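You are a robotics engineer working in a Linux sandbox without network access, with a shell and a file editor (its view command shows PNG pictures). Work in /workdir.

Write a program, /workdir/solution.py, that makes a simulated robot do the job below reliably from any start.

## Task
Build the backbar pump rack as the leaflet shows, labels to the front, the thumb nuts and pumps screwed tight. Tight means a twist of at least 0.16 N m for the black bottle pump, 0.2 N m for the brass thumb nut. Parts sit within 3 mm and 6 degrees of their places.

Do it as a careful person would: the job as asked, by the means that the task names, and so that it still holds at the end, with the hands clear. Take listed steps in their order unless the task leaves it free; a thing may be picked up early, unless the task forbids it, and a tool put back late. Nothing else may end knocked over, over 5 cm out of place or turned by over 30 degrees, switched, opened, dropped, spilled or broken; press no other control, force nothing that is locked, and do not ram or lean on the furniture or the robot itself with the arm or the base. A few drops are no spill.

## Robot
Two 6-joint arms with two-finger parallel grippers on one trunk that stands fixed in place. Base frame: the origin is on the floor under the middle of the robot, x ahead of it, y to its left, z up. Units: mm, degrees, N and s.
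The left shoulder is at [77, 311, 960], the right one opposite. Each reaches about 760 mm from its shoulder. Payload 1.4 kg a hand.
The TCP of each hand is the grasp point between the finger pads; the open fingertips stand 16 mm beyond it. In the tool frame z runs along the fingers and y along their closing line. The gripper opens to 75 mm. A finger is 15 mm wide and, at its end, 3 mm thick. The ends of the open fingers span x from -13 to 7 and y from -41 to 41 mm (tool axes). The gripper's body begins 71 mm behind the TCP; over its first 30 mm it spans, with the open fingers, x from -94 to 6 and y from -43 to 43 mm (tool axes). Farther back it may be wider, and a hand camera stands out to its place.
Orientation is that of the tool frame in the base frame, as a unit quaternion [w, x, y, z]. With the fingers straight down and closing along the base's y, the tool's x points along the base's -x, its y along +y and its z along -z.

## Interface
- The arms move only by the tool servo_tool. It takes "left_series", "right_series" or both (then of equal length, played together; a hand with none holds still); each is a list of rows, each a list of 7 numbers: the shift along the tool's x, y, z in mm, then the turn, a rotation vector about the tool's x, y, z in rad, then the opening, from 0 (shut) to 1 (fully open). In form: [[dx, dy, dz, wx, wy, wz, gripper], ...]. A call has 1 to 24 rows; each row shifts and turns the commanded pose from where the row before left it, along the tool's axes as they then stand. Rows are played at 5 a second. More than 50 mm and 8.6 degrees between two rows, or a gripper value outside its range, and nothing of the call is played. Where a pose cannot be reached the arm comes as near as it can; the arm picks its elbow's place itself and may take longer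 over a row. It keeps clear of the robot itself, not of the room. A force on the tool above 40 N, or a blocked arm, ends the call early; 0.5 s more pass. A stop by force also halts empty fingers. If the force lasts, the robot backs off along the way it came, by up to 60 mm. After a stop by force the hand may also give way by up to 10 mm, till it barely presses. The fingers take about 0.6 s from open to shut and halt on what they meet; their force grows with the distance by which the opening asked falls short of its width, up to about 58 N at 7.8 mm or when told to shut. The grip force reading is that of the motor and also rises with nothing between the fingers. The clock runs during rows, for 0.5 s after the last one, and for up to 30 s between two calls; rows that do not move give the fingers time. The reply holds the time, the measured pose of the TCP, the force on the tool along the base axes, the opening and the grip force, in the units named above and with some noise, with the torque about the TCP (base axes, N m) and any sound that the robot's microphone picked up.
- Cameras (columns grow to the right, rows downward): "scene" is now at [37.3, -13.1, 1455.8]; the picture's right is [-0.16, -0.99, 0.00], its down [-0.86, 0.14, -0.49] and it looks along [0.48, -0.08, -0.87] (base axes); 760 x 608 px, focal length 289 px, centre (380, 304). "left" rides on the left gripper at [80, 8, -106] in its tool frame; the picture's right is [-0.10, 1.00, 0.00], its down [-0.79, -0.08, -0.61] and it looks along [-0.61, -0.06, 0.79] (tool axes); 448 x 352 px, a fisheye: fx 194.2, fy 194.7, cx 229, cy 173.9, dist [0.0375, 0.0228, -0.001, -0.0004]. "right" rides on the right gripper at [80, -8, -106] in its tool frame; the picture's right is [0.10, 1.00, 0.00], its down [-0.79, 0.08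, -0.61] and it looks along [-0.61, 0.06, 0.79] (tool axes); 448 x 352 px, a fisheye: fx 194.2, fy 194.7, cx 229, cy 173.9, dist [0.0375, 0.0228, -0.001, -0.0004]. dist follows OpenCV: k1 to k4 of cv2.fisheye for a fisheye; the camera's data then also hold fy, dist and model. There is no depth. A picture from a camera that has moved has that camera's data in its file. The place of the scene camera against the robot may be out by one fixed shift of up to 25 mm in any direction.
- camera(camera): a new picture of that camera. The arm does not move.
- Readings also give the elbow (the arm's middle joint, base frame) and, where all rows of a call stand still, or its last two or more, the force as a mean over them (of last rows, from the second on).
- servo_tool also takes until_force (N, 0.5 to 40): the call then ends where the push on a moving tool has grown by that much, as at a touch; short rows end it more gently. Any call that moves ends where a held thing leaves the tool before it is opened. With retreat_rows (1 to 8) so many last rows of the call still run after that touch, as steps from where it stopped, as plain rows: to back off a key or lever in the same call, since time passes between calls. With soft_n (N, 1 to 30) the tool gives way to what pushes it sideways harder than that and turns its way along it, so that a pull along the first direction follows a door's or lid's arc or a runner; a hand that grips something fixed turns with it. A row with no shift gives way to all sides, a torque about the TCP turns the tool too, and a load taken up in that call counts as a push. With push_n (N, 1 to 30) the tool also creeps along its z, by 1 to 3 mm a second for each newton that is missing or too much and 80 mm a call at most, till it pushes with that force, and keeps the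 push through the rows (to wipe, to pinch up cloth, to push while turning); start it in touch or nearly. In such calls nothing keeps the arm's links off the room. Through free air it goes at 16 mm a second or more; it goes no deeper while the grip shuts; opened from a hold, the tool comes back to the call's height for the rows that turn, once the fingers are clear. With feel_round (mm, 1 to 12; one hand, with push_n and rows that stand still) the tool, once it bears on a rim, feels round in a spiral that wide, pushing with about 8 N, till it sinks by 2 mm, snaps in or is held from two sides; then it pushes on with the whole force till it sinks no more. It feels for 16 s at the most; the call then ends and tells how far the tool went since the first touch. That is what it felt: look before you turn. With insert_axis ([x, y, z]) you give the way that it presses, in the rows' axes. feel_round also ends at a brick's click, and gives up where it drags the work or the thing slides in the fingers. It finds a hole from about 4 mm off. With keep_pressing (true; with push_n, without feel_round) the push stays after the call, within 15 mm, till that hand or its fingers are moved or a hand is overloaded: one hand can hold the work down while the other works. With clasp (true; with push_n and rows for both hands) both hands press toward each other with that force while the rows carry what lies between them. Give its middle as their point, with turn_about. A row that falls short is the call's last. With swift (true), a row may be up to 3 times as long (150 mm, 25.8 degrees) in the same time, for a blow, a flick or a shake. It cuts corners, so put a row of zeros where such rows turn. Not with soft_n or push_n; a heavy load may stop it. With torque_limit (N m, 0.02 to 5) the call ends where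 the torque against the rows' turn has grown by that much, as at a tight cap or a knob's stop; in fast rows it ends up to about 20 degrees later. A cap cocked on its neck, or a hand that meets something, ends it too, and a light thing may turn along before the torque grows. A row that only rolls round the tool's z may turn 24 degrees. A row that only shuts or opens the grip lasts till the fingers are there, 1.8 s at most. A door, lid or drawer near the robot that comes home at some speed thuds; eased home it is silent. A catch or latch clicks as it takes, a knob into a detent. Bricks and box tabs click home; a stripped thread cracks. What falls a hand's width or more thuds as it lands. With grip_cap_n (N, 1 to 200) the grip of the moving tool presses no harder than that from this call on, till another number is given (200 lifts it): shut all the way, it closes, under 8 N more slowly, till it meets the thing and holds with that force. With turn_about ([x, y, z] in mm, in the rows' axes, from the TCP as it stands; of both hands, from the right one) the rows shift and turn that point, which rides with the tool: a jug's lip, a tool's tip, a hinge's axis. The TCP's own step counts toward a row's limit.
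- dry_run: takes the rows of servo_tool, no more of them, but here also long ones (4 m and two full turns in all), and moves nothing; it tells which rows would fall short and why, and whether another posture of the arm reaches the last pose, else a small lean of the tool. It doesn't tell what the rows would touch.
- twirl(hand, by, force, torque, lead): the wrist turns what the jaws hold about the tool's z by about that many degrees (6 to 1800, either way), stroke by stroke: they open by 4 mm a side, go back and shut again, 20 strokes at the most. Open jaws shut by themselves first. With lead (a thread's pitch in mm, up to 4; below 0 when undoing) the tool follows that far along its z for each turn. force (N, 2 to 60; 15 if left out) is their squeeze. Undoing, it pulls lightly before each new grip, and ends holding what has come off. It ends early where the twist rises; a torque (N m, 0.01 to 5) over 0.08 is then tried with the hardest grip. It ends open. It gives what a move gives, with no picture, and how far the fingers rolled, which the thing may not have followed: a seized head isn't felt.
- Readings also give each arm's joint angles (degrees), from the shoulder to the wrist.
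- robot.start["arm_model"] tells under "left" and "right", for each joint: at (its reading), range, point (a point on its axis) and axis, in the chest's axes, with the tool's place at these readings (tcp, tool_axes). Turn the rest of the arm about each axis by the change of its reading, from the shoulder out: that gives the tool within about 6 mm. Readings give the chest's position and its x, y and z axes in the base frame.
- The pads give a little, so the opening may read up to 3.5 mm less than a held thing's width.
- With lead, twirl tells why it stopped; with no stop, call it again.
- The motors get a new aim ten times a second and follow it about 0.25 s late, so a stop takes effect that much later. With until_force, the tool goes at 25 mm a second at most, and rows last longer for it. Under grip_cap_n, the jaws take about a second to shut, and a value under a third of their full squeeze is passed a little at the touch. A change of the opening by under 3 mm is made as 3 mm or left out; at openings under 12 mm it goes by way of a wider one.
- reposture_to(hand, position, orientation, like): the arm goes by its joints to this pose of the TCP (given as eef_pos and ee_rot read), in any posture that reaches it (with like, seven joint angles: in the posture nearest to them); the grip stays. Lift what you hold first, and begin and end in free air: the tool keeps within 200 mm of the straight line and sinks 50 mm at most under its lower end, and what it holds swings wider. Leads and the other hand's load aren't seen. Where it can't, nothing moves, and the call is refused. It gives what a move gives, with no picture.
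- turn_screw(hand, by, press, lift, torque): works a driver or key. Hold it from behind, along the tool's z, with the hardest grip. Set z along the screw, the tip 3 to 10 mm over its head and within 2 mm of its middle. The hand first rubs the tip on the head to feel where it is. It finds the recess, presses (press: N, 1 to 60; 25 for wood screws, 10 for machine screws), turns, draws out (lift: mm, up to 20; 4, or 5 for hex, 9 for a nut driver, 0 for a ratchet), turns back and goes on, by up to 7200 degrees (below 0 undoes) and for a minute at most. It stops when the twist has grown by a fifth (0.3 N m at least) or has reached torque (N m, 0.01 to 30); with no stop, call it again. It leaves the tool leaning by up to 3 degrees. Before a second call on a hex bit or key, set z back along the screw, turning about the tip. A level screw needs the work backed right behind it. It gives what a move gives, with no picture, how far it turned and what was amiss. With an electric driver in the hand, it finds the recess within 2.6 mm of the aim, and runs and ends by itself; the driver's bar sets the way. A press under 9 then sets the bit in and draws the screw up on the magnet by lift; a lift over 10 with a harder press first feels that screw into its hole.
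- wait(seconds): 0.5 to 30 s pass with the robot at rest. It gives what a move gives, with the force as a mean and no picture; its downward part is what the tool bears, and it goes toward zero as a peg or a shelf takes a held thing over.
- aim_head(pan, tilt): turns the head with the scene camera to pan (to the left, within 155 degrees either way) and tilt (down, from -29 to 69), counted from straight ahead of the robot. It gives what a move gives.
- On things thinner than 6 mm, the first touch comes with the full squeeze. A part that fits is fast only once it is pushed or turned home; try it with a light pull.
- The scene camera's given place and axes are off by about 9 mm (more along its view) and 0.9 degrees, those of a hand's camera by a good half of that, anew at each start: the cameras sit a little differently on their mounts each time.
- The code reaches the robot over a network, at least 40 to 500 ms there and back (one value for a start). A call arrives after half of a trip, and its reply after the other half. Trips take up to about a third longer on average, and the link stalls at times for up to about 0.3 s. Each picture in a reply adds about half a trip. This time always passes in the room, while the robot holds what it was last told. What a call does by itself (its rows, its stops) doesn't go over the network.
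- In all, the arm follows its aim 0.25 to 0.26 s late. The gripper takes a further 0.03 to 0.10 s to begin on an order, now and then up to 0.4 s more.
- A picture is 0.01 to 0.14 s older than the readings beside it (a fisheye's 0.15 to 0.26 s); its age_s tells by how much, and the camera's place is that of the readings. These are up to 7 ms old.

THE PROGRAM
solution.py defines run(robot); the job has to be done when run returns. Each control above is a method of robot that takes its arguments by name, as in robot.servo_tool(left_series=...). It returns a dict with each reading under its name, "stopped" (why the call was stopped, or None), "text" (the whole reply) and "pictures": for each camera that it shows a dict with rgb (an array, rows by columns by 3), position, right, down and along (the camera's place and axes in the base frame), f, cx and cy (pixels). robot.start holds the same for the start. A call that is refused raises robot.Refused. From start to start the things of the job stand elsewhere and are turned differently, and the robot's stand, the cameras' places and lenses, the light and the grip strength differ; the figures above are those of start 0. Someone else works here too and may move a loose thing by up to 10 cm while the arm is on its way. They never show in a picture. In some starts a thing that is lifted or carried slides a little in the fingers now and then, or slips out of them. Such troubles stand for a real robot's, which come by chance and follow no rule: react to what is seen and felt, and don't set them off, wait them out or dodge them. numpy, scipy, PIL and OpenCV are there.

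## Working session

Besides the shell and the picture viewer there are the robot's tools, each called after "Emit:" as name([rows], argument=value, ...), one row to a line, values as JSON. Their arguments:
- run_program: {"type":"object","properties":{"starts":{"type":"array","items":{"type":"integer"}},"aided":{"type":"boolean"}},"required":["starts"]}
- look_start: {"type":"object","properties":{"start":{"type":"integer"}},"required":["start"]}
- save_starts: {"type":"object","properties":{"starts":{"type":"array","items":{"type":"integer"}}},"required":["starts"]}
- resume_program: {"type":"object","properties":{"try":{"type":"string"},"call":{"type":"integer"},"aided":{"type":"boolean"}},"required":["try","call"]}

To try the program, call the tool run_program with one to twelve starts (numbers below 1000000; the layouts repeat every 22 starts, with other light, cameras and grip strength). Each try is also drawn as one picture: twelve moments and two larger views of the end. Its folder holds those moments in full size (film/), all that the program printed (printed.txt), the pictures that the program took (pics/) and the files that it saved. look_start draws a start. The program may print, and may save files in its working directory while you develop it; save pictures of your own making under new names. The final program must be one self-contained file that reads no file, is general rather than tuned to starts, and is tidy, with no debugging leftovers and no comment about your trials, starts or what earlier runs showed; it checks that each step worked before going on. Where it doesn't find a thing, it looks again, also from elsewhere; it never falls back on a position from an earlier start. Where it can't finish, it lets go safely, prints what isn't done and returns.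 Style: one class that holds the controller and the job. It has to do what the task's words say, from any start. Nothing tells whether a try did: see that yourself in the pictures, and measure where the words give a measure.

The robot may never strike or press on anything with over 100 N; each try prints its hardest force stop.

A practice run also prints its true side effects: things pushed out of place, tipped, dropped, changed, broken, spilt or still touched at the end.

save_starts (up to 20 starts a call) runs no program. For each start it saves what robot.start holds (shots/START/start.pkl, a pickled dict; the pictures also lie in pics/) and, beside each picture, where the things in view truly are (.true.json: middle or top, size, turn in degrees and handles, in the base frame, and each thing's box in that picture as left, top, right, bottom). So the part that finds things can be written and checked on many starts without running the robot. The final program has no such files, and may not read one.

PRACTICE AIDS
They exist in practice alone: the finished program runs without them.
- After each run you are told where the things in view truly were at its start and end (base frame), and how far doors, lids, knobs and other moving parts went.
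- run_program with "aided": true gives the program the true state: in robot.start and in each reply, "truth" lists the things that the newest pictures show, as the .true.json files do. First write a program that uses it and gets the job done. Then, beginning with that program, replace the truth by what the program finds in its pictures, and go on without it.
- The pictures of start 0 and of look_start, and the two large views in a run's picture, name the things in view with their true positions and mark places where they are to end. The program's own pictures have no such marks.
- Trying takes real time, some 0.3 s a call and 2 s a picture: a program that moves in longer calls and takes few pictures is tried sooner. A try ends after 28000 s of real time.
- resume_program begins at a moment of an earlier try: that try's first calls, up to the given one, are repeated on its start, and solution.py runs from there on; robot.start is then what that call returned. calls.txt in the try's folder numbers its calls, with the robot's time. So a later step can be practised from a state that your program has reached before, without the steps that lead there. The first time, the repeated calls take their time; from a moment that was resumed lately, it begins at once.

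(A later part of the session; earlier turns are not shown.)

```bash
cd /workdir; wc -l src/*.py; cat build.sh
```

```text
  182 src/10_geometry.py
  157 src/20_camera.py
  240 src/30_shapes.py
  206 src/40_fitting.py
   86 src/45_grips.py
  338 src/50_control.py
  109 src/60_survey.py
  389 src/70_handling.py
   93 src/80_job.py
 1800 total
#!/bin/bash
# build.sh            -> final solution.py ;  build.sh exp.py -> dev version with job(d)
cd /workdir
if [ $# -eq 0 ]; then cat src/*.py > solution.py; else cat src/*.py tools/devmix.py "$@" > solution.py; fi
cat src/*.py > tools/lib.py
python3 -m py_compile solution.py
```

```bash
cd /workdir; cat src/10_geometry.py src/20_camera.py src/45_grips.py
```

```text
"""Builds the backbar pump rack with two soft arms.

The arms are calibrated from their own cameras, every part is located by fitting
its shape to the pictures, and every step is looked at again before the next.
Lengths are in mm and angles in degrees.
"""
import collections
import contextlib
import copy
import functools
import itertools

import cv2
import numpy as np
from scipy import ndimage, sparse
from scipy.spatial import ConvexHull
from scipy.spatial.transform import Rotation

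# ------------------------------------------------------------------ poses

X, Y, Z = np.eye(3)


def unit(v):
    v = np.asarray(v, float)
    return v / (np.linalg.norm(v, axis=-1, keepdims=True) + 1e-12)


def wrap(angle, period=360):
    return (angle + period / 2) % period - period / 2


def shift(x=0.0, y=0.0, z=0.0):
    x, y, z = np.broadcast_arrays(x, y, z)
    pose = np.tile(np.eye(4), x.shape + (1, 1))
    pose[..., 0, 3], pose[..., 1, 3], pose[..., 2, 3] = x, y, z
    return pose


def turn(axis, angle):
    """Pose turned about the axis 0, 1 or 2; angle may be an array."""
    angle = np.radians(angle)
    pose = np.tile(np.eye(4), np.shape(angle) + (1, 1))
    i, j = (axis + 1) % 3, (axis + 2) % 3
    pose[..., i, i] = pose[..., j, j] = np.cos(angle)
    pose[..., j, i], pose[..., i, j] = np.sin(angle), -np.sin(angle)
    return pose


def flat_pose(x, y, z, yaw=0.0):
    return shift(x, y, z) @ turn(2, yaw)


def inverse(pose):
    return np.linalg.inv(pose)


def apply(pose, points):
    return np.asarray(points, float) @ np.swapaxes(pose[..., :3, :3], -1, -2) + (
        pose[..., None, :3, 3] if np.ndim(points) > 1 else pose[..., :3, 3])


def from_twist(twist):
    pose = shift(*twist[:3])
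    pose[:3, :3] = Rotation.from_rotvec(twist[3:], degrees=True).as_matrix()
    return pose


def to_twist(pose):
    return np.r_[pose[:3, 3], Rotation.from_matrix(pose[:3, :3]).as_rotvec(degrees=True)]


def yaw_of(pose):
    return np.degrees(np.arctan2(pose[1, 0], pose[0, 0]))


def lean_of(pose):
    return np.degrees(np.arccos(np.clip(pose[2, 2], -1, 1)))


def between(start, end, step, swing):
    """Poses along the straight way from start to end, without start."""
    twist = to_twist(inverse(start) @ end)
    count = int(np.ceil(max(np.linalg.norm(twist[:3]) / step, np.linalg.norm(twist[3:]) / swing, 1e-6)))
    return np.array([start @ from_twist(twist * (i + 1) / count) for i in range(count)])


def pointing(azimuth, tilt):
    """Tool with a level closing line, its fingers tilted from straight down toward azimuth."""
    return turn(2, azimuth) @ turn(1, 180 - np.asarray(tilt, float))


# ------------------------------------------------------------------ arms

SIDE = {"left": 1, "right": -1}
JOINT_MIN = np.array([-148.0, -88, 2, -88, 2, -118])
JOINT_MAX = np.array([66.0, 118, 175, 88, 178, 118])  # the first keeps the arm off the robot's chest
UPPER_ARM, FOREARM, WRIST, FLANGE = 264.0, (245.0, 60.0), 74.0, (166.3, -44.0)
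FRICTION = np.array([(-0.27, -1.0, -0.75, -0.5, -0.5, -0.4),  # how far a joint trails its command, going back
                     (0.27, 0.78, 0.3, 0.55, 0.5, 0.42)])  # and forth
SCATTER = np.array([0.08, 0.14, 0.3, 0.17, 0.13, 0.13])  # how far from its aim it comes to rest
RUN_UP = np.array([0.4, 0.9, 0.9, 0.9, 0.9, 0.9])  # the way that it needs to end one move like another
OPEN = 75.0
BACKLASH = np.array([0.13, 0.06, 0.03, 0.03, 0.08, 0.05])
FLEX = np.array([0.0, 0.045, 0.1, 0.4, 0.5, 0.3])  # degrees per N m
ERROR_SPREAD = np.r_[0.8, 0.4, 0.5, 2, 2, 3.5,  # the joints' zeros
                     0.6, 0.6, 0.6, 0.35, 0.35, 0.35,  # the camera's seat
                     7, 4, 4, 0.3, 0.6, 0.1]  # the shoulder's seat


def shoulder(hand):
    return np.array([60.0, 300.0 * SIDE[hand], 960.0])


def links(hand, joints):
    """Frames of the six joints and of the tool."""
    side, q = SIDE[hand], np.moveaxis(np.asarray(joints, float), -1, 0)
    steps = (shift(*shoulder(hand)) @ turn(2, -side * q[0]),
             shift(20) @ turn(1, q[1]),
             shift(z=UPPER_ARM) @ turn(1, q[2] - 90),
             shift(FOREARM[0], 0, FOREARM[1]) @ turn(1, q[3]),
             shift(WRIST) @ turn(2, side * (q[4] - 90)),
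             turn(0, -side * q[5]),
             shift(FLANGE[0], 0, FLANGE[1]) @ turn(1, 90))
    return list(itertools.accumulate(steps, np.matmul))


def forward(hand, joints):
    return links(hand, joints)[-1]


def solve_arm(hand, pose):
    """Joint angles for tool poses, and what is to spare of reach and joint ranges."""
    side, fore = SIDE[hand], np.hypot(*FOREARM)
    wrist = pose[..., :3, 3] - FLANGE[0] * pose[..., :3, 2] + FLANGE[1] * pose[..., :3, 0] - shoulder(hand)
    azimuth = np.degrees(np.arctan2(wrist[..., 1], wrist[..., 0]))
    local = turn(2, -azimuth) @ pose
    pitch = wrap(np.degrees(np.arctan2(-local[..., 2, 2], local[..., 0, 2])) - 90) + 90
    yaw = np.degrees(np.arcsin(np.clip(local[..., 1, 2], -1, 1)))
    out = np.hypot(wrist[..., 0], wrist[..., 1]) - 20 - WRIST * np.cos(np.radians(pitch))
    up = wrist[..., 2] + WRIST * np.sin(np.radians(pitch))
    span = np.hypot(out, up)

    def corner(a, b, c):
        return np.degrees(np.arccos(np.clip((a * a + b * b - c * c) / (2 * a * b), -1, 1)))

    lift = np.degrees(np.arctan2(out, up)) - corner(UPPER_ARM, span, fore)
    elbow = 180 - corner(UPPER_ARM, fore, span) + np.degrees(np.arctan2(FOREARM[1], FOREARM[0]))
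    rest = turn(2, -yaw) @ turn(1, -pitch) @ local
    roll = -side * np.degrees(np.arctan2(rest[..., 2, 1], rest[..., 1, 1]))
    joints = np.stack([-side * azimuth, lift, elbow, pitch - lift - elbow + 90, 90 + side * yaw, roll], -1)
    in_range = np.minimum(joints - JOINT_MIN, JOINT_MAX - joints).min(-1)
    return joints, np.minimum(UPPER_ARM + fore - span, 2 * in_range)


def jacobian(hand, joints, point):
    """Shift of a point that rides with the tool, and the tool's turn, per degree of each joint."""
    side, frames = SIDE[hand], links(hand, joints)
    axes = np.array([f[:3, :3] @ a for f, a in zip(frames, (-side * Z, Y, Y, Y, side * Z, -side * X))])
    arms = point - np.array([f[:3, 3] for f in frames[:6]])
    return np.r_[np.radians(np.cross(axes, arms).T), axes.T]


def best_steps(slope, miss):
    """The steps of those joints that, for all their scatter, should leave least of a miss."""
    options = []
    for chosen in itertools.product((0, 1), repeat=6):
        used = slope * chosen
        steps = np.linalg.solve(used.T @ used + 0.03 * np.eye(6), used.T @ miss)
        options.append((miss @ (miss - used @ steps) + np.sum((0.6 * SCATTER * used) ** 2) + 0.02 * sum(chosen), steps))
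    return min(options, key=lambda option: option[0])[1]


def sag(hand, joints):
    """How far the links bend under their own weight, joint by joint."""
    frames = links(hand, joints)
    masses = ((1.15, frames[2][:3, 3], 2), (0.9, frames[3][:3, 3], 3), (0.9, apply(frames[6], [-40, 0, -120]), 6))
    torque = sum(-9.81e-3 * kg * np.degrees(jacobian(hand, joints, at)[2]) * (np.arange(6) < carried_by)
                 for kg, at, carried_by in masses)
    return FLEX * torque


# ------------------------------------------------------------------ cameras

class View:
    """A picture with its lens and the pose of its camera."""

    def __init__(self, picture, hand=None):
        self.rgb, self.hand = np.ascontiguousarray(picture["rgb"], np.uint8), hand
        self.focal = np.array([picture["f"], picture.get("fy", picture["f"])])
        self.centre = np.array([picture["cx"], picture["cy"]])
        self.fisheye = picture.get("dist")
        left, _, right = np.linalg.svd(np.array([picture["right"], picture["down"], picture["along"]], float).T)
        self.pose = shift(*picture["position"])
        self.pose[:3, :3] = left @ right
        self.joints = self.opening = self.mount = None

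    @property
    def blind(self):
        """The solids of the camera's own gripper."""
        if self.mount is None:
            return np.zeros((0, 10, 4))
        return Part("gripper", gripper_shape(round(self.opening)), self.pose @ inverse(self.mount)).planes(1.2)

    def _stretch(self, angle):
        return 1 + sum(k * angle ** (2 * i + 2) for i, k in enumerate(self.fisheye))

    def lens(self, points):
        """Pixels of points given in the camera's frame."""
        if self.fisheye is None:
            scale = 1 / np.maximum(points[..., 2], 1e-3)
        else:
            radius = np.hypot(points[..., 0], points[..., 1]) + 1e-9
            angle = np.arctan2(radius, points[..., 2])
            scale = angle * self._stretch(np.minimum(angle, 1.6)) / radius
        return points[..., :2] * scale[..., None] * self.focal + self.centre

    def project(self, points):
        return self.lens((np.asarray(points, float) - self.pose[:3, 3]) @ self.pose[:3, :3])

    def bearings(self, pixels):
        """Unit rays through pixels, in the camera's frame."""
        plane = (np.asarray(pixels, float) - self.centre) / self.focal
        radius = np.linalg.norm(plane, axis=-1, keepdims=True) + 1e-9
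        angle = np.arctan(radius)
        if self.fisheye is not None:
            for _ in range(10):
                angle = radius / self._stretch(angle)
        return np.concatenate([plane * np.sin(angle) / radius, np.cos(angle)], -1)

    def on_level(self, pixels, height):
        rays = self.bearings(pixels) @ self.pose[:3, :3].T
        return self.pose[:3, 3] + rays * (height - self.pose[2, 3]) / np.minimum(rays[..., 2:], -1e-3)

    def inside(self, pixels, border=3):
        height, width = self.rgb.shape[:2]
        ok = np.all((pixels >= border) & (pixels <= [width - 1 - border, height - 1 - border]), -1)
        if self.fisheye is not None:
            ok &= np.linalg.norm(pixels - self.centre, axis=-1) < LENS_CIRCLE - border
        return ok

    def open_sight(self, known=()):
        """1 where the picture shows the room, 0 where it shows known parts, the camera's own gripper or nothing."""
        height, width = self.rgb.shape[:2]
        pixels = np.stack(np.meshgrid(np.arange(2, width, 4), np.arange(2, height, 4)), -1).reshape(-1, 2)
        clear = self.inside(pixels) & ~hidden(apply(self.pose, 500 * self.bearings(pixels)), self.pose[:3, 3], self.blind)
        clear = cv2.resize(clear.reshape(height // 4, -1).astype(np.float32), (width, height), interpolation=cv2.INTER_NEAREST)
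        for part in known:
            for points in part.shape.wires:
                local = apply(inverse(self.pose) @ part.pose, points)
                if local[:, 2].min() > 0:
                    cv2.fillConvexPoly(clear, cv2.convexHull(np.rint(self.lens(local).clip(-2000, 2000)).astype(np.int32)), 0)
        return clear


LENS_CIRCLE = 226


def find_features(view, mask):
    sift = cv2.SIFT_create(1200, contrastThreshold=0.015, enable_precise_upscale=True)
    points, codes = sift.detectAndCompute(cv2.cvtColor(view.rgb, cv2.COLOR_RGB2GRAY), mask.astype(np.uint8))
    if codes is None:
        return np.zeros((0, 2)), np.zeros((0, 128), np.float32)
    pixels = np.array([p.pt for p in points])
    first = np.unique(pixels.round(2), axis=0, return_index=True)[1]
    return pixels[first], np.sqrt(codes[first] / codes[first].sum(1, keepdims=True))


def match_features(first, second):
    """Index pairs of features that are each other's clear best."""
    if min(len(first), len(second)) < 2:
        return np.zeros((0, 2), int)
    gap = np.sqrt(np.maximum(2 - 2 * first @ second.T, 0))
    best, two = gap.argmin(1), np.partition(gap, 1, axis=1)
    clear = (two[:, 0] < 0.78 * two[:, 1]) & (gap.argmin(0)[best] == np.arange(len(best)))
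    return np.c_[np.flatnonzero(clear), best[clear]]


def landmarks(views, pixels, matches, tolerance):
    """Chains matches into points in space; gives the points and rows of view, point, pixel."""
    first = np.r_[0, np.cumsum([len(p) for p in pixels])]
    owner = np.repeat(np.arange(len(views)), np.diff(first))
    rays = np.concatenate([v.bearings(p) @ v.pose[:3, :3].T for v, p in zip(views, pixels)])
    eyes = np.array([v.pose[:3, 3] for v in views])[owner]
    a, b = np.concatenate([m + first[[i, j]] for (i, j), m in matches.items()]).T
    meet = np.abs(np.sum(unit(np.cross(eyes[b] - eyes[a], rays[a])) * rays[b], 1)) < tolerance
    graph = sparse.coo_matrix((np.ones(meet.sum()), (a[meet], b[meet])), (len(rays),) * 2)
    count, chain = sparse.csgraph.connected_components(graph, directed=False)
    across = np.eye(3) - rays[:, :, None] * rays[:, None]
    normal, pull = np.tile(1e-9 * np.eye(3), (count, 1, 1)), np.zeros((count, 3, 1))
    np.add.at(normal, chain, across)
    np.add.at(pull, chain, across @ eyes[:, :, None])
    points = np.linalg.solve(normal, pull)[..., 0]
    depth = np.sum((points[chain] - eyes) * rays, 1)
    miss = np.linalg.norm(np.cross(points[chain] - eyes, rays), axis=1)
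    size = np.bincount(chain)
    good = size >= 3
    good &= np.bincount(np.unique(np.c_[chain, owner], axis=0)[:, 0]) == size
    good[chain[(depth < 60) | (depth > 8000) | (miss > 1.2 * tolerance * depth)]] = False
    used = good[chain]
    return points[good], owner[used], (np.cumsum(good) - 1)[chain[used]], np.concatenate(pixels)[used]


def reduce_bundle(views, points, seen_in, seen_point, seen_at):
    """Normal equations for steps of the cameras, and a function that lets the points follow them."""
    poses = np.array([v.pose for v in views])[seen_in]
    local = np.einsum("nji,nj->ni", poses[:, :3, :3], points[seen_point] - poses[:, :3, 3])
    nudged = local[:, None] + np.r_[np.zeros((1, 3)), 0.01 * np.eye(3)]
    pixels = np.zeros((len(local), 4, 2))
    for i, view in enumerate(views):
        pixels[seen_in == i] = view.lens(nudged[seen_in == i])
    miss = seen_at - pixels[:, 0]
    error = np.linalg.norm(miss, axis=1)
    weight = 1 / (0.35 * np.hypot(1, error / max(0.4, 2 * np.median(error))))
    slope = (pixels[:, 1:] - pixels[:, :1]).transpose(0, 2, 1) / 0.01 * weight[:, None, None]
    miss = (miss * weight[:, None]).ravel()

    def blocks(values, column, columns):
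        size = (2 * len(values), values.shape[2] * columns)
        return sparse.bsr_matrix((values, column, np.arange(len(values) + 1)), size).tocsr()

    by_camera = blocks(np.concatenate([-slope, np.radians(np.cross(slope, local[:, None]))], 2), seen_in, len(views))
    slope = slope @ poses[:, :3, :3].transpose(0, 2, 1)
    by_point = blocks(slope, seen_point, len(points))
    own = np.zeros((len(points), 3, 3))
    np.add.at(own, seen_point, slope.transpose(0, 2, 1) @ slope)
    own += 1e-5 * np.trace(own, axis1=1, axis2=2)[:, None, None] * np.eye(3)
    own = sparse.bsr_matrix((np.linalg.inv(own), np.arange(len(points)), np.arange(len(points) + 1))).tocsr()
    mixed, pull = by_camera.T @ by_point, by_point.T @ miss

    def follow(step):
        move = (own @ (pull - mixed.T @ step)).reshape(-1, 3)
        limit = 0.4 * np.linalg.norm(points - poses[:, :3, 3].mean(0), axis=1, keepdims=True)
        return points + move * np.minimum(1, limit / (np.linalg.norm(move, axis=1, keepdims=True) + 1e-9))

    normal = (by_camera.T @ by_camera - mixed @ own @ mixed.T).toarray()
    return normal, by_camera.T @ miss - mixed @ (own @ pull), follow, np.median(error)


# ------------------------------------------------------------------ how parts are handled

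PAD = np.array([0, 0, 8.0])  # the middle of the fingers' pads; a tilted finger ends about 10 lower
TILTS, ROUND = np.arange(15, 86, 5.0), np.arange(-180, 180, 7.5)


# A point of a part for the middle of the pads, the azimuths of the tool, the part's width there, how much
# wider the fingers open, a penalty, and by how much the whole hand leans about the part's y.
Hold = collections.namedtuple("Hold", "point azimuths width play penalty lean", defaults=(0, 0))


class Handling:
    """The grips for a kind of part, and the heights by which it is taken and put.

    lift takes the part clear of where it lies, depth is the way from the mouth of its place to its seat, and
    slack its room in that mouth. over is the height of what else it passes above the mouth, tail how far it
    reaches below its origin, fall how far above its seat it may be let go, and aside how far it has to be
    drawn back for the camera to see past it.
    """

    def __init__(self, holds, lift, depth, slack, force, tilt=42, past=0.0, stands=True,
                 over=0.0, tail=0.0, fall=2.8, aside=0.0, torque=None, pitch=None):
        self.lift, self.depth, self.slack, self.force, self.stands = lift, depth, slack, force, stands
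        self.over, self.tail, self.fall, self.aside, self.torque, self.pitch = over, tail, fall, aside, torque, pitch
        rows = np.array([(*hold.point, azimuth, angle, *hold[2:]) for hold in holds for azimuth in hold.azimuths for angle in TILTS])
        x, y, z, azimuths, tilts, self.widths, plays, penalties, leans = rows.T
        self.grips = shift(x, y, z) @ turn(1, leans) @ turn(2, azimuths) @ shift(past) @ pointing(0, tilts) @ shift(*-PAD)
        self.openings, self.penalties = self.widths + plays, penalties + ((tilts - tilt) / 17) ** 2


ALONG = (-90, 90)
HANDLING = {
    "bottle": Handling([Hold((0, 0, 112), ROUND, 23, 22), Hold((0, 0, 112), ROUND, 23, 9, 6)],
                       30, BLOCK_TOP - BASE_TOP, 1.5, 45, past=4),
    "keeper": Handling([Hold((0, y, 7.2 - abs(lean) / 7), ALONG, 40, 12, abs(y) / 25 + abs(lean) / 10, lean)
                        for y in (-108, -36, 0, 36, 108) for lean in (-15, -8, 0, 8, 15)],
                       25, STUD_TOP - POST_TOP, 1.1, 50, tilt=35, stands=False,
                       over=BASE_TOP + NECK_TOP - STUD_TOP, fall=7, aside=65),
    "nut": Handling([Hold((0, 0, 12.5), ROUND, 25.5, 16)], 25, STUD_TOP - POST_TOP - PLATE, 1.0, 50, torque=0.32, pitch=1),
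    "pump": Handling([Hold((0, 0, 13.2), ROUND, 32, 16)], TUBE + 12, BASE_TOP + NECK_TOP - COLLAR_SEAT, 1.2, 45,
                     past=2, stands=False, tail=TUBE, torque=0.27, pitch=3),
    "pan": Handling([Hold((0, side * 98.5, 14.7), (0, 180), 2.5, 9, 3) for side in (-1, 1)]
                    + [Hold((side * 23.2, y, 14.7), ALONG, 2.5, 9, abs(y) / 40) for side in (-1, 1) for y in (-60, -30, 0, 30, 60)]
                    + [Hold((0, y, 14.7), ALONG, 49, 9, abs(y) / 40 - 2) for y in (-70, -40, 0, 40, 70)], 25, 9, 1.7, 40),
    "grate": Handling([Hold((0, 0, 22.5), ROUND, 12.4, 16)], 25, 13.6, 1.7, 40),
    "tag": Handling([Hold((0, 0, 27), (0,), 50, 12), Hold((0, 0, 27), ALONG, 5, 12, 5)], 25, RAIL_TOP - BASE_TOP, 0.8, 25, stands=False),
}


def kind_of(name):
    return next(kind for kind in HANDLING if kind in name)


JITTER = (0.25, 0.25, 0.25, 0.05, 0.05, 0.05)  # how far one picture's camera may be from where it is reckoned
PLAY = (0.3, 0.3, 0.1, 0.05, 0.05, 0.15)  # how far a part may have shifted in the rack since the last picture
Plan = collections.namedtuple("Plan", "name hand grip width opening goal worth")


def copy_of(part):
    return Part(part.name, part.shape, part.pose)


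def landing_spots(slack):
    """Where to try a part, ahead of and beside the middle of its place, the likeliest first.

    The camera judges distance worst, and a part that is pressed on a rim slides ahead by itself.
    """
    spots = grid(1.3 * np.arange(-3, 4), 1.0 * np.arange(-2, 3)) * max(slack, 1)
    spots = spots[np.argsort(np.linalg.norm(spots / [1.7, 1], axis=1) + 0.01 * spots[:, 0])]
    return np.r_[spots[:1], spots[:5], spots[:19]] - [0.4, 0]


def assembly_steps():
    """For each step of the leaflet: the like parts that will do, the part that takes one, and its seats on that."""
    either_way, any_way = turn(2, np.array([0, 180])), turn(2, np.arange(0, 360, 30))
    row = list(zip(COLOURS, (PITCH, 0, -PITCH)))
    rolled = np.concatenate([shift(POCKET_X, 0, POST_TOP + roll / 4) @ turn(1, -roll) @ either_way for roll in (0, 6)])
    return [*(([f"{colour} bottle"], "rack", shift(POCKET_X, y, BASE_TOP) @ either_way) for colour, y in row),
            (["keeper"], "rack", rolled),
            *((["nut 1", "nut 2"], "rack", shift(POCKET_X, y, POST_TOP + PLATE) @ any_way) for y in (POST_Y, -POST_Y)),
            *((["pump 1", "pump 2", "pump 3"], f"{COLOURS[i]} bottle", shift(z=COLLAR_SEAT - BASE_TOP) @ any_way) for i in (2, 1, 0)),
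            (["pan"], "rack", shift(PAN_X, 0, BASE_TOP) @ either_way),
            (["grate"], "pan", shift(z=2) @ either_way),
            *(([f"{colour} tag"], "rack", shift(SLOT_X, y, BASE_TOP)[None]) for colour, y in row)]
```

```bash
cd /workdir; cat src/50_control.py
```

```text
# ------------------------------------------------------------------ the robot

TABLE_HEIGHT = 740.0
PARKED = np.array([-60.0, 0, 88, 80, 90, 0])
STANDOFF = 45.0
# Where each hand takes its first pictures: bearing from the rack's, distance, height, azimuth, tilt, roll.
TOUR = ((45, 250, 270, -15, 5, 0), (38, 370, 270, -50, 35, 20), (28, 460, 280, -50, 50, -15),
        (12, 445, 300, 10, 55, 25), (5, 340, 270, 35, 20, -20), (-14, 330, 260, 35, 10, 25),
        (-7, 490, 270, 55, 45, 0), (6, 510, 250, 0, 35, -25), (20, 330, 330, -20, 40, 0))


class Trouble(Exception):
    """A step that did not work; it may be tried again."""


class Stopped(Trouble):
    """A move that the robot has ended early."""


class Friction:
    """Learns by how much an arm's joints trail their commands, and which way each last moved."""

    def __init__(self):
        self.edges, self.heading = FRICTION.copy(), np.zeros(6)

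    def lead(self, side):
        """The command's lead for joints on the verge of going back (side -1) or forth (1), or in between."""
        return self.edges[0] + (side + 1) / 2 * (self.edges[1] - self.edges[0])

    def side(self, trailing):
        return np.clip(2 * (trailing - self.edges[0]) / np.maximum(self.edges[1] - self.edges[0], 0.2) - 1, -1, 1)

    def learn(self, trailing, moving):
        miss = np.clip(trailing - self.lead(self.heading), -0.6, 0.6) * moving
        self.edges = np.clip(self.edges + miss * (0.2 + np.outer([-0.1, 0.1], self.heading)), FRICTION - 0.6, FRICTION + 0.6)


class RackBuilder:
    """Poses are in the rack's frame, with z = 0 on the table, once the survey has found the rack."""

    def __init__(self, robot):
        self.robot, self.reply = robot, robot.start
        self.aim = {hand: self.read_pose(hand) for hand in SIDE}
        self.opening = dict.fromkeys(SIDE, OPEN)
        self.base = {hand: shift(z=-TABLE_HEIGHT) for hand in SIDE}
        self.zeros = {hand: np.zeros(6) for hand in SIDE}
        self.mount = {hand: inverse(self.aim[hand]) @ View(robot.start["pictures"][hand]).pose for hand in SIDE}
        self.friction = {hand: Friction() for hand in SIDE}
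        self.parts, self.held, self.built = {}, dict.fromkeys(SIDE), ["rack"]
        self.tried, self.vacated, self.lost = [], [], set()

    # -------------------------------------------------------------- where the hands are

    def read_pose(self, hand):
        pose = shift(*self.reply[f"{hand}_eef_pos"])
        pose[:3, :3] = Rotation.from_quat(self.reply[f"{hand}_ee_rot"], scalar_first=True).as_matrix()
        return pose

    def gap(self, hand):
        return self.reply[f"{hand}_opening"]

    def read_joints(self, hand):
        """The joint angles that agree best with the readings of both the joints and the pose."""
        joints, read = np.delete(self.reply[f"{hand}_joint angles"], 2), self.read_pose(hand)
        pose = forward(hand, joints)
        slope, miss = jacobian(hand, joints, pose[:3, 3]), np.r_[read[:3, 3] - pose[:3, 3], to_twist(read @ inverse(pose))[3:]]
        return joints + np.linalg.solve(slope.T @ slope + np.eye(6), slope.T @ miss)

    def trailing(self, hand):
        return solve_arm(hand, self.aim[hand])[0] - self.read_joints(hand)

    def link_angles(self, hand):
        """Joint readings with bending and backlash added, but without the errors of the joints' zeros."""
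        joints = self.read_joints(hand)
        return joints + sag(hand, joints) - BACKLASH * self.friction[hand].heading

    def joints(self, hand):
        return self.link_angles(hand) + self.zeros[hand]

    def tool(self, hand, joints=None):
        return self.base[hand] @ forward(hand, self.joints(hand) if joints is None else joints)

    def reach(self, hand, poses):
        """Joint angles for poses of the tool, and how much the arm has to spare there."""
        joints, spare = solve_arm(hand, inverse(self.base[hand]) @ poses)
        read = joints - self.zeros[hand]
        return joints, np.minimum(spare, 2 * np.minimum(read - JOINT_MIN, JOINT_MAX - read).min(-1))

    def look(self, hand):
        view = View(self.robot.camera(camera=hand)["pictures"][hand], hand)
        view.joints, view.opening, view.mount = self.link_angles(hand), self.gap(hand), self.mount[hand]
        view.pose = self.tool(hand) @ view.mount
        return view

    # -------------------------------------------------------------- moving

    def play(self, hand, aims, openings=None, **options):
        """Sends commanded poses, one a row, with the opening in mm for each."""
        openings = np.broadcast_to(self.opening[hand] if openings is None else openings, len(aims))
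        rows, stretch = [], 3 if options.get("swift") else 1
        for aim, opening in zip(aims, openings):
            for pose in between(self.aim[hand], aim, 48 * stretch, 8.3 * stretch):
                twist = to_twist(inverse(self.aim[hand]) @ pose)
                step, spin = twist[:3].round(1), np.radians(twist[3:]).round(4)  # as fine as the robot takes them
                rows.append([*step.tolist(), *spin.tolist(), float(np.clip(opening / OPEN, 0, 1))])
                self.aim[hand] = self.aim[hand] @ from_twist(np.r_[step, np.degrees(spin)])
        for i in range(0, len(rows), 24):
            self.reply = self.robot.servo_tool(**{f"{hand}_series": rows[i:i + 24]}, **options)
            self.opening[hand] = OPEN * rows[i:i + 24][-1][6]
            if self.reply["stopped"]:
                reason = self.reply["stopped"]
                self.resync(hand)
                raise Stopped(f"the {hand} arm {reason}")

    def drive(self, hand, path, free=True, **options):
        """Takes the joints along a path of true angles, each led by its friction; free says that nothing is touched.

        A joint that is to stand still gets a command in the middle of its friction, which holds it best.
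        """
        friction, read = self.friction[hand], self.read_joints(hand)
        steps = np.diff(np.r_[[self.joints(hand)], path], axis=0)
        side = friction.side(self.trailing(hand)) * steps.any(0)
        heading, run, commands = friction.heading, np.zeros(6), []
        for joints, step in zip(path, steps):
            side, heading = (np.clip(state + step / 0.12, -1, 1) for state in (side, heading))
            run = np.clip(run + step / 0.3, -1, 1)
            commands.append(joints - self.zeros[hand] - sag(hand, joints) + BACKLASH * heading + friction.lead(side))
        self.play(hand, forward(hand, np.clip(commands, JOINT_MIN - 1, JOINT_MAX + 1)), **options)
        moving = (np.abs(run) > 0.9) & (run * side > 0.8)
        friction.heading = np.where(moving, np.sign(run), np.clip(friction.heading + (self.read_joints(hand) - read) / BACKLASH, -1, 1))
        self.note_drive(hand, path, run, side, free)
        if "out of reach" in self.reply["text"]:
            self.resync(hand)
        elif free and np.abs(self.trailing(hand)).max() > 3.5:
            self.resync(hand)
            raise Trouble(f"something holds the {hand} arm up")
        elif free:
            friction.learn(self.trailing(hand), moving)

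    def note_drive(self, *a):
        pass

    def follow(self, hand, poses, **options):
        joints, spare = self.reach(hand, np.asarray(poses))
        if spare.min() < -1:
            raise Trouble(f"the {hand} arm can't reach that far")
        self.drive(hand, joints, **options)

    def resync(self, hand):
        """Makes the arm's command known again."""
        for joints in (self.read_joints(hand) + self.friction[hand].lead(0), self.read_joints(hand)):
            pose = self.aim[hand] = forward(hand, np.clip(joints, JOINT_MIN, JOINT_MAX))
            quaternion = Rotation.from_matrix(pose[:3, :3]).as_quat(scalar_first=True)
            with contextlib.suppress(self.robot.Refused):
                self.reply = self.robot.reposture_to(hand=hand, position=pose[:3, 3].tolist(), orientation=quaternion.tolist())
                return

    def glide(self, hand, goal, step=12, **options):
        self.follow(hand, between(self.tool(hand), goal, step, 6), **options)

    def swing(self, hand, joints):
        """Goes by the joints, through air that is known to be free."""
        start = self.joints(hand)
        count = int(np.abs(joints - start).max() / 4.5) + 2
        self.drive(hand, np.linspace(start, joints, count)[1:])

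    def slopes(self, hand, spot):
        """The shift of a spot (tool frame) and the turn of the tool, per degree of each joint."""
        joints = self.joints(hand)
        return np.kron(np.eye(2), self.base[hand][:3, :3]) @ jacobian(hand, joints, apply(forward(hand, joints), spot))

    def nudge(self, hand, steps):
        """Moves single joints by small steps, each with a run-up from above or from the side that it last came from."""
        way = np.where([1, 0, 0, 0, 1, 1] * (self.friction[hand].heading < 0), -1, 1)
        start = way * np.minimum(way * steps - RUN_UP, 0) * (steps != 0)
        self.drive(hand, self.joints(hand) + start + np.outer([0, 0, 0.4, 0.7, 0.88, 1], steps - start))

    def settle(self, hand, goal, spot, enough, hover=0.0, length=0.0):
        """Trims joints till a spot (tool frame) is where the goal pose has it; gives the miss that is left.

        With hover the spot stays that high, at the place from which a dip takes it there.
        length is that of a part whose ends have to be in place too.
        """
        weights = np.array([1, 1, 0.7, 0.12, 0.12, 0.08]) + np.radians(length) * np.array([0, 0, 0, 0.1, 0, 0.5])
        for trial in range(9):
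            slope, tool = self.slopes(hand, spot), self.tool(hand)
            miss = np.r_[apply(goal, spot) - apply(tool, spot), to_twist(goal @ inverse(tool))[3:]]
            rise, height = slope[2], -miss[2]
            if hover:
                slope, miss = slope - np.outer(slope[:, 1], rise / rise[1]), miss + slope[:, 1] * height / rise[1]
            error = np.linalg.norm(weights * miss)
            steps = best_steps(weights[:, None] * slope, weights * miss) * (error > enough * (1 + trial / 8))
            if hover and not -5.5 < height + rise @ steps - hover < 7:
                steps[1] = (hover - height - rise @ steps) / rise[1]
            self.say("  settle", trial, height, miss, steps)
            if trial == 8 or not steps.any():
                return error
            self.nudge(hand, steps)

    def dip(self, hand, spot, depth):
        """Lowers a spot (tool frame) by the shoulder joint alone, or lifts it."""
        shares = np.linspace(0, 1, int(max(depth / 2.5, -depth / 5)) + 2)[1:]
        step = np.eye(6)[1] * -depth / self.slopes(hand, spot)[2, 1]
        self.drive(hand, self.joints(hand) + np.outer(shares, step), free=depth < 0)

    def set_opening(self, hand, opening, **options):
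        self.play(hand, [self.aim[hand]], opening, **options)

    # -------------------------------------------------------------- keeping clear

    def obstacles(self, hand, without=()):
        other = next(h for h in SIDE if h != hand)
        away = list(without) + [self.held[hand] and self.held[hand].name]
        return ([part for name, part in self.parts.items() if name not in away]
                + [Part("other hand", gripper_shape(round(self.gap(other)), 20), self.tool(other))])

    def riding(self, hand, opening=None):
        """The gripper and what it holds, in the tool's frame."""
        opening = max(self.gap(hand), self.opening[hand]) if opening is None else opening
        return [Part("gripper", gripper_shape(round(opening), 4), np.eye(4))] + [p for p in [self.held[hand]] if p]

    def arm_gap(self, hand, joints, obstacles):
        """The gap between the obstacles and the forearm with the link that follows it."""
        elbow, knee, wrist = (apply(self.base[hand], frame[:3, 3]) for frame in links(hand, joints)[2:5])
        points = np.r_[np.linspace(elbow, knee, 6)[2:], np.linspace(knee, wrist, 3)[1:]]
        return depth_in(points, np.concatenate([p.planes() for p in obstacles])) - 42

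    def detours(self, hand, pose):
        """Joint angles for the pose and for poses above it, drawn back toward the shoulder."""
        back = unit((apply(self.base[hand], shoulder(hand)) - pose[:3, 3]) * [1, 1, 0])
        found = [self.reach(hand, pose)[0]]
        for lift, pull in ((30, 0), (70, 0), (120, 0), (170, 0), (30, 50), (80, 60), (140, 60), (200, 70), (150, 140), (260, 150)):
            joints, spare = self.reach(hand, shift(*(lift * Z + pull * back)) @ pose @ turn(1, np.array([0, -8, -16])))
            found += list(joints[spare > 3][:1])
        return found

    def travel(self, hand, goal):
        """Takes the hand to a pose by the shortest way found that keeps clear of everything."""
        moving, obstacles, start = self.riding(hand), self.obstacles(hand), self.tool(hand)
        ends = np.array([start, goal])
        room = clearance(moving, ends, obstacles)
        stops = self.detours(hand, start), self.detours(hand, goal)

        def length(a, b):
            return np.abs(b - a) @ [9, 8, 7, 3.5, 3, 2] / 1.8

        @functools.cache
        def leg(a, b):
            a, b = stops[a[0]][a[1]], stops[b[0]][b[1]]
            path = np.linspace(a, b, int(length(a, b) / 9) + 2)[1:]
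            poses = self.tool(hand, path)
            apart = np.linalg.norm(poses[:, None, :3, 3] - ends[:, :3, 3], axis=2)
            gaps = clearance(moving, poses, obstacles)
            return path, gaps, np.min(gaps - np.minimum(18, np.min(room - 1.5 + 0.25 * apart, 1)))

        routes = sorted(itertools.product(range(len(stops[0])), range(len(stops[1]))), key=lambda r: sum(
            map(length, (stops[0][0], stops[0][r[0]], stops[1][r[1]]), (stops[0][r[0]], stops[1][r[1]], stops[1][0]))))
        best, margin = None, -12
        for i, j in routes:
            legs = [((0, 0), (0, i)), ((1, j), (1, 0)), ((0, i), (1, j))]
            if all(leg(*pair)[2] > margin for pair in legs):
                best, margin = [leg(*legs[k]) for k in (0, 2, 1)], min(leg(*pair)[2] for pair in legs)
                if margin >= 0:
                    break
        if best is None or min(b[1].min() for b in best) < min(1, room.min() - 2):
            raise Trouble(f"no free way for the {hand} hand")
        path, gaps = (np.concatenate([b[k] for b in best]) for k in (0, 1))
        path, gaps = np.r_[[stops[0][0]], path], np.r_[room[0], gaps]
        strides = np.r_[0, np.maximum(length(path[:-1], path[1:]), 1e-3)]
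        covered = np.cumsum(strides)
        speed = np.minimum(np.clip(1.6 * ndimage.minimum_filter1d(gaps, 3), 10, 40), 10 + np.minimum(covered, covered[-1] - covered))
        clock = np.cumsum(strides / speed)
        ticks = np.linspace(0, clock[-1], int(clock[-1]) + 2)[1:]
        self.drive(hand, np.transpose([np.interp(ticks, clock, column) for column in path.T]))

    def park(self, hand):
        self.travel(hand, self.tool(hand, PARKED))

    # -------------------------------------------------------------- calibration

    def camera_pose(self, hand, link_angles, errors):
        seat = shift(*shoulder(hand)) @ from_twist(errors[12:]) @ shift(*-shoulder(hand))
        return self.base[hand] @ seat @ forward(hand, link_angles + errors[:6]) @ self.mount[hand] @ from_twist(errors[6:12])

    def find_mount(self, hand, views):
        """Seats the camera on its gripper by the outline of the fingers, which all views share."""
        steady = copy.copy(views[0])
        steady.rgb = np.percentile([view.rgb for view in views], 60, axis=0).astype(np.uint8)
        steady.pose, steady.mount = self.mount[hand], None
        fingers = Part("fingers", finger_outline(), np.eye(4))
        share = fit([([steady], shift(*steady.pose[:3, 3]), [5, 4, 5, 0.4, 0.4, 0.4])], [fingers], [steady])[0]
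        if share[0] < 0.5:
            raise Trouble(f"the {hand} camera doesn't see its fingers")
        self.mount[hand] = steady.pose
        for view in views:
            view.pose, view.mount = self.tool(hand, view.joints) @ steady.pose, steady.pose

    def calibrate(self, views):
        """Finds the errors of the joints' zeros and of the seats from features that the pictures share."""
        features = [find_features(view, ndimage.binary_erosion(view.open_sight(), iterations=3)) for view in views]
        matches = {(i, j): match_features(features[i][1], features[j][1])
                   for i, j in itertools.combinations(range(len(views)), 2)
                   if views[i].pose[:3, 2] @ views[j].pose[:3, 2] > 0.5}
        count, own = len(views), {"left": slice(0, 18), "right": slice(18, 36)}
        spread = np.r_[ERROR_SPREAD, ERROR_SPREAD, np.tile([0.3, 0.3, 0.3, 0.06, 0.06, 0.06], count)]
        state = np.zeros(len(spread))
        for tolerance in (0.12, 0.05, 0.015, 0.006):
            points, *sightings = landmarks(views, [f[0] for f in features], matches, tolerance)
            if len(points) < 100:
                raise Trouble("the hand cameras see too little to calibrate the arms")
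            for _ in range(6):
                slope = np.c_[np.zeros((6 * count, 36)), np.eye(6 * count)]
                for i, view in enumerate(views):
                    first, *nudged = (self.camera_pose(view.hand, view.joints, state[own[view.hand]] + nudge)
                                      for nudge in np.r_[np.zeros((1, 18)), 0.01 * np.eye(18)])
                    slope[6 * i:6 * i + 6, own[view.hand]] = np.transpose([to_twist(inverse(first) @ p) for p in nudged]) / 0.01
                normal, pull, follow, self.error = reduce_bundle(views, points, *sightings)
                step = np.linalg.solve(slope.T @ normal @ slope + np.diag(spread ** -2), slope.T @ pull - state / spread ** 2)
                state, points = state + step, follow(slope @ step)
                for view, twist in zip(views, state[36:].reshape(-1, 6)):
                    view.pose = self.camera_pose(view.hand, view.joints, state[own[view.hand]]) @ from_twist(twist)
        for hand in SIDE:
            errors = state[own[hand]]
            self.base[hand] = self.base[hand] @ shift(*shoulder(hand)) @ from_twist(errors[12:]) @ shift(*-shoulder(hand))
            self.zeros[hand], self.mount[hand] = errors[:6], self.mount[hand] @ from_twist(errors[6:12])
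        self.state, self.points = state, len(points)

    def take_tour(self, hand):
        """Pictures of the table from high above it, in many postures."""
        middle = apply(self.base[hand], shoulder(hand)) * [1, 1, 0]
        toward, side, views = np.degrees(np.arctan2(-middle[1], -middle[0])), SIDE[hand], []
        for bearing, distance, height, azimuth, tilt, roll in TOUR:
            pose = shift(*middle) @ turn(2, toward + side * bearing) @ shift(distance, 0, height)
            self.swing(hand, self.reach(hand, pose @ pointing(side * azimuth, tilt) @ turn(2, roll))[0])
            views.append(self.look(hand))
        self.swing(hand, PARKED)
        return views
```

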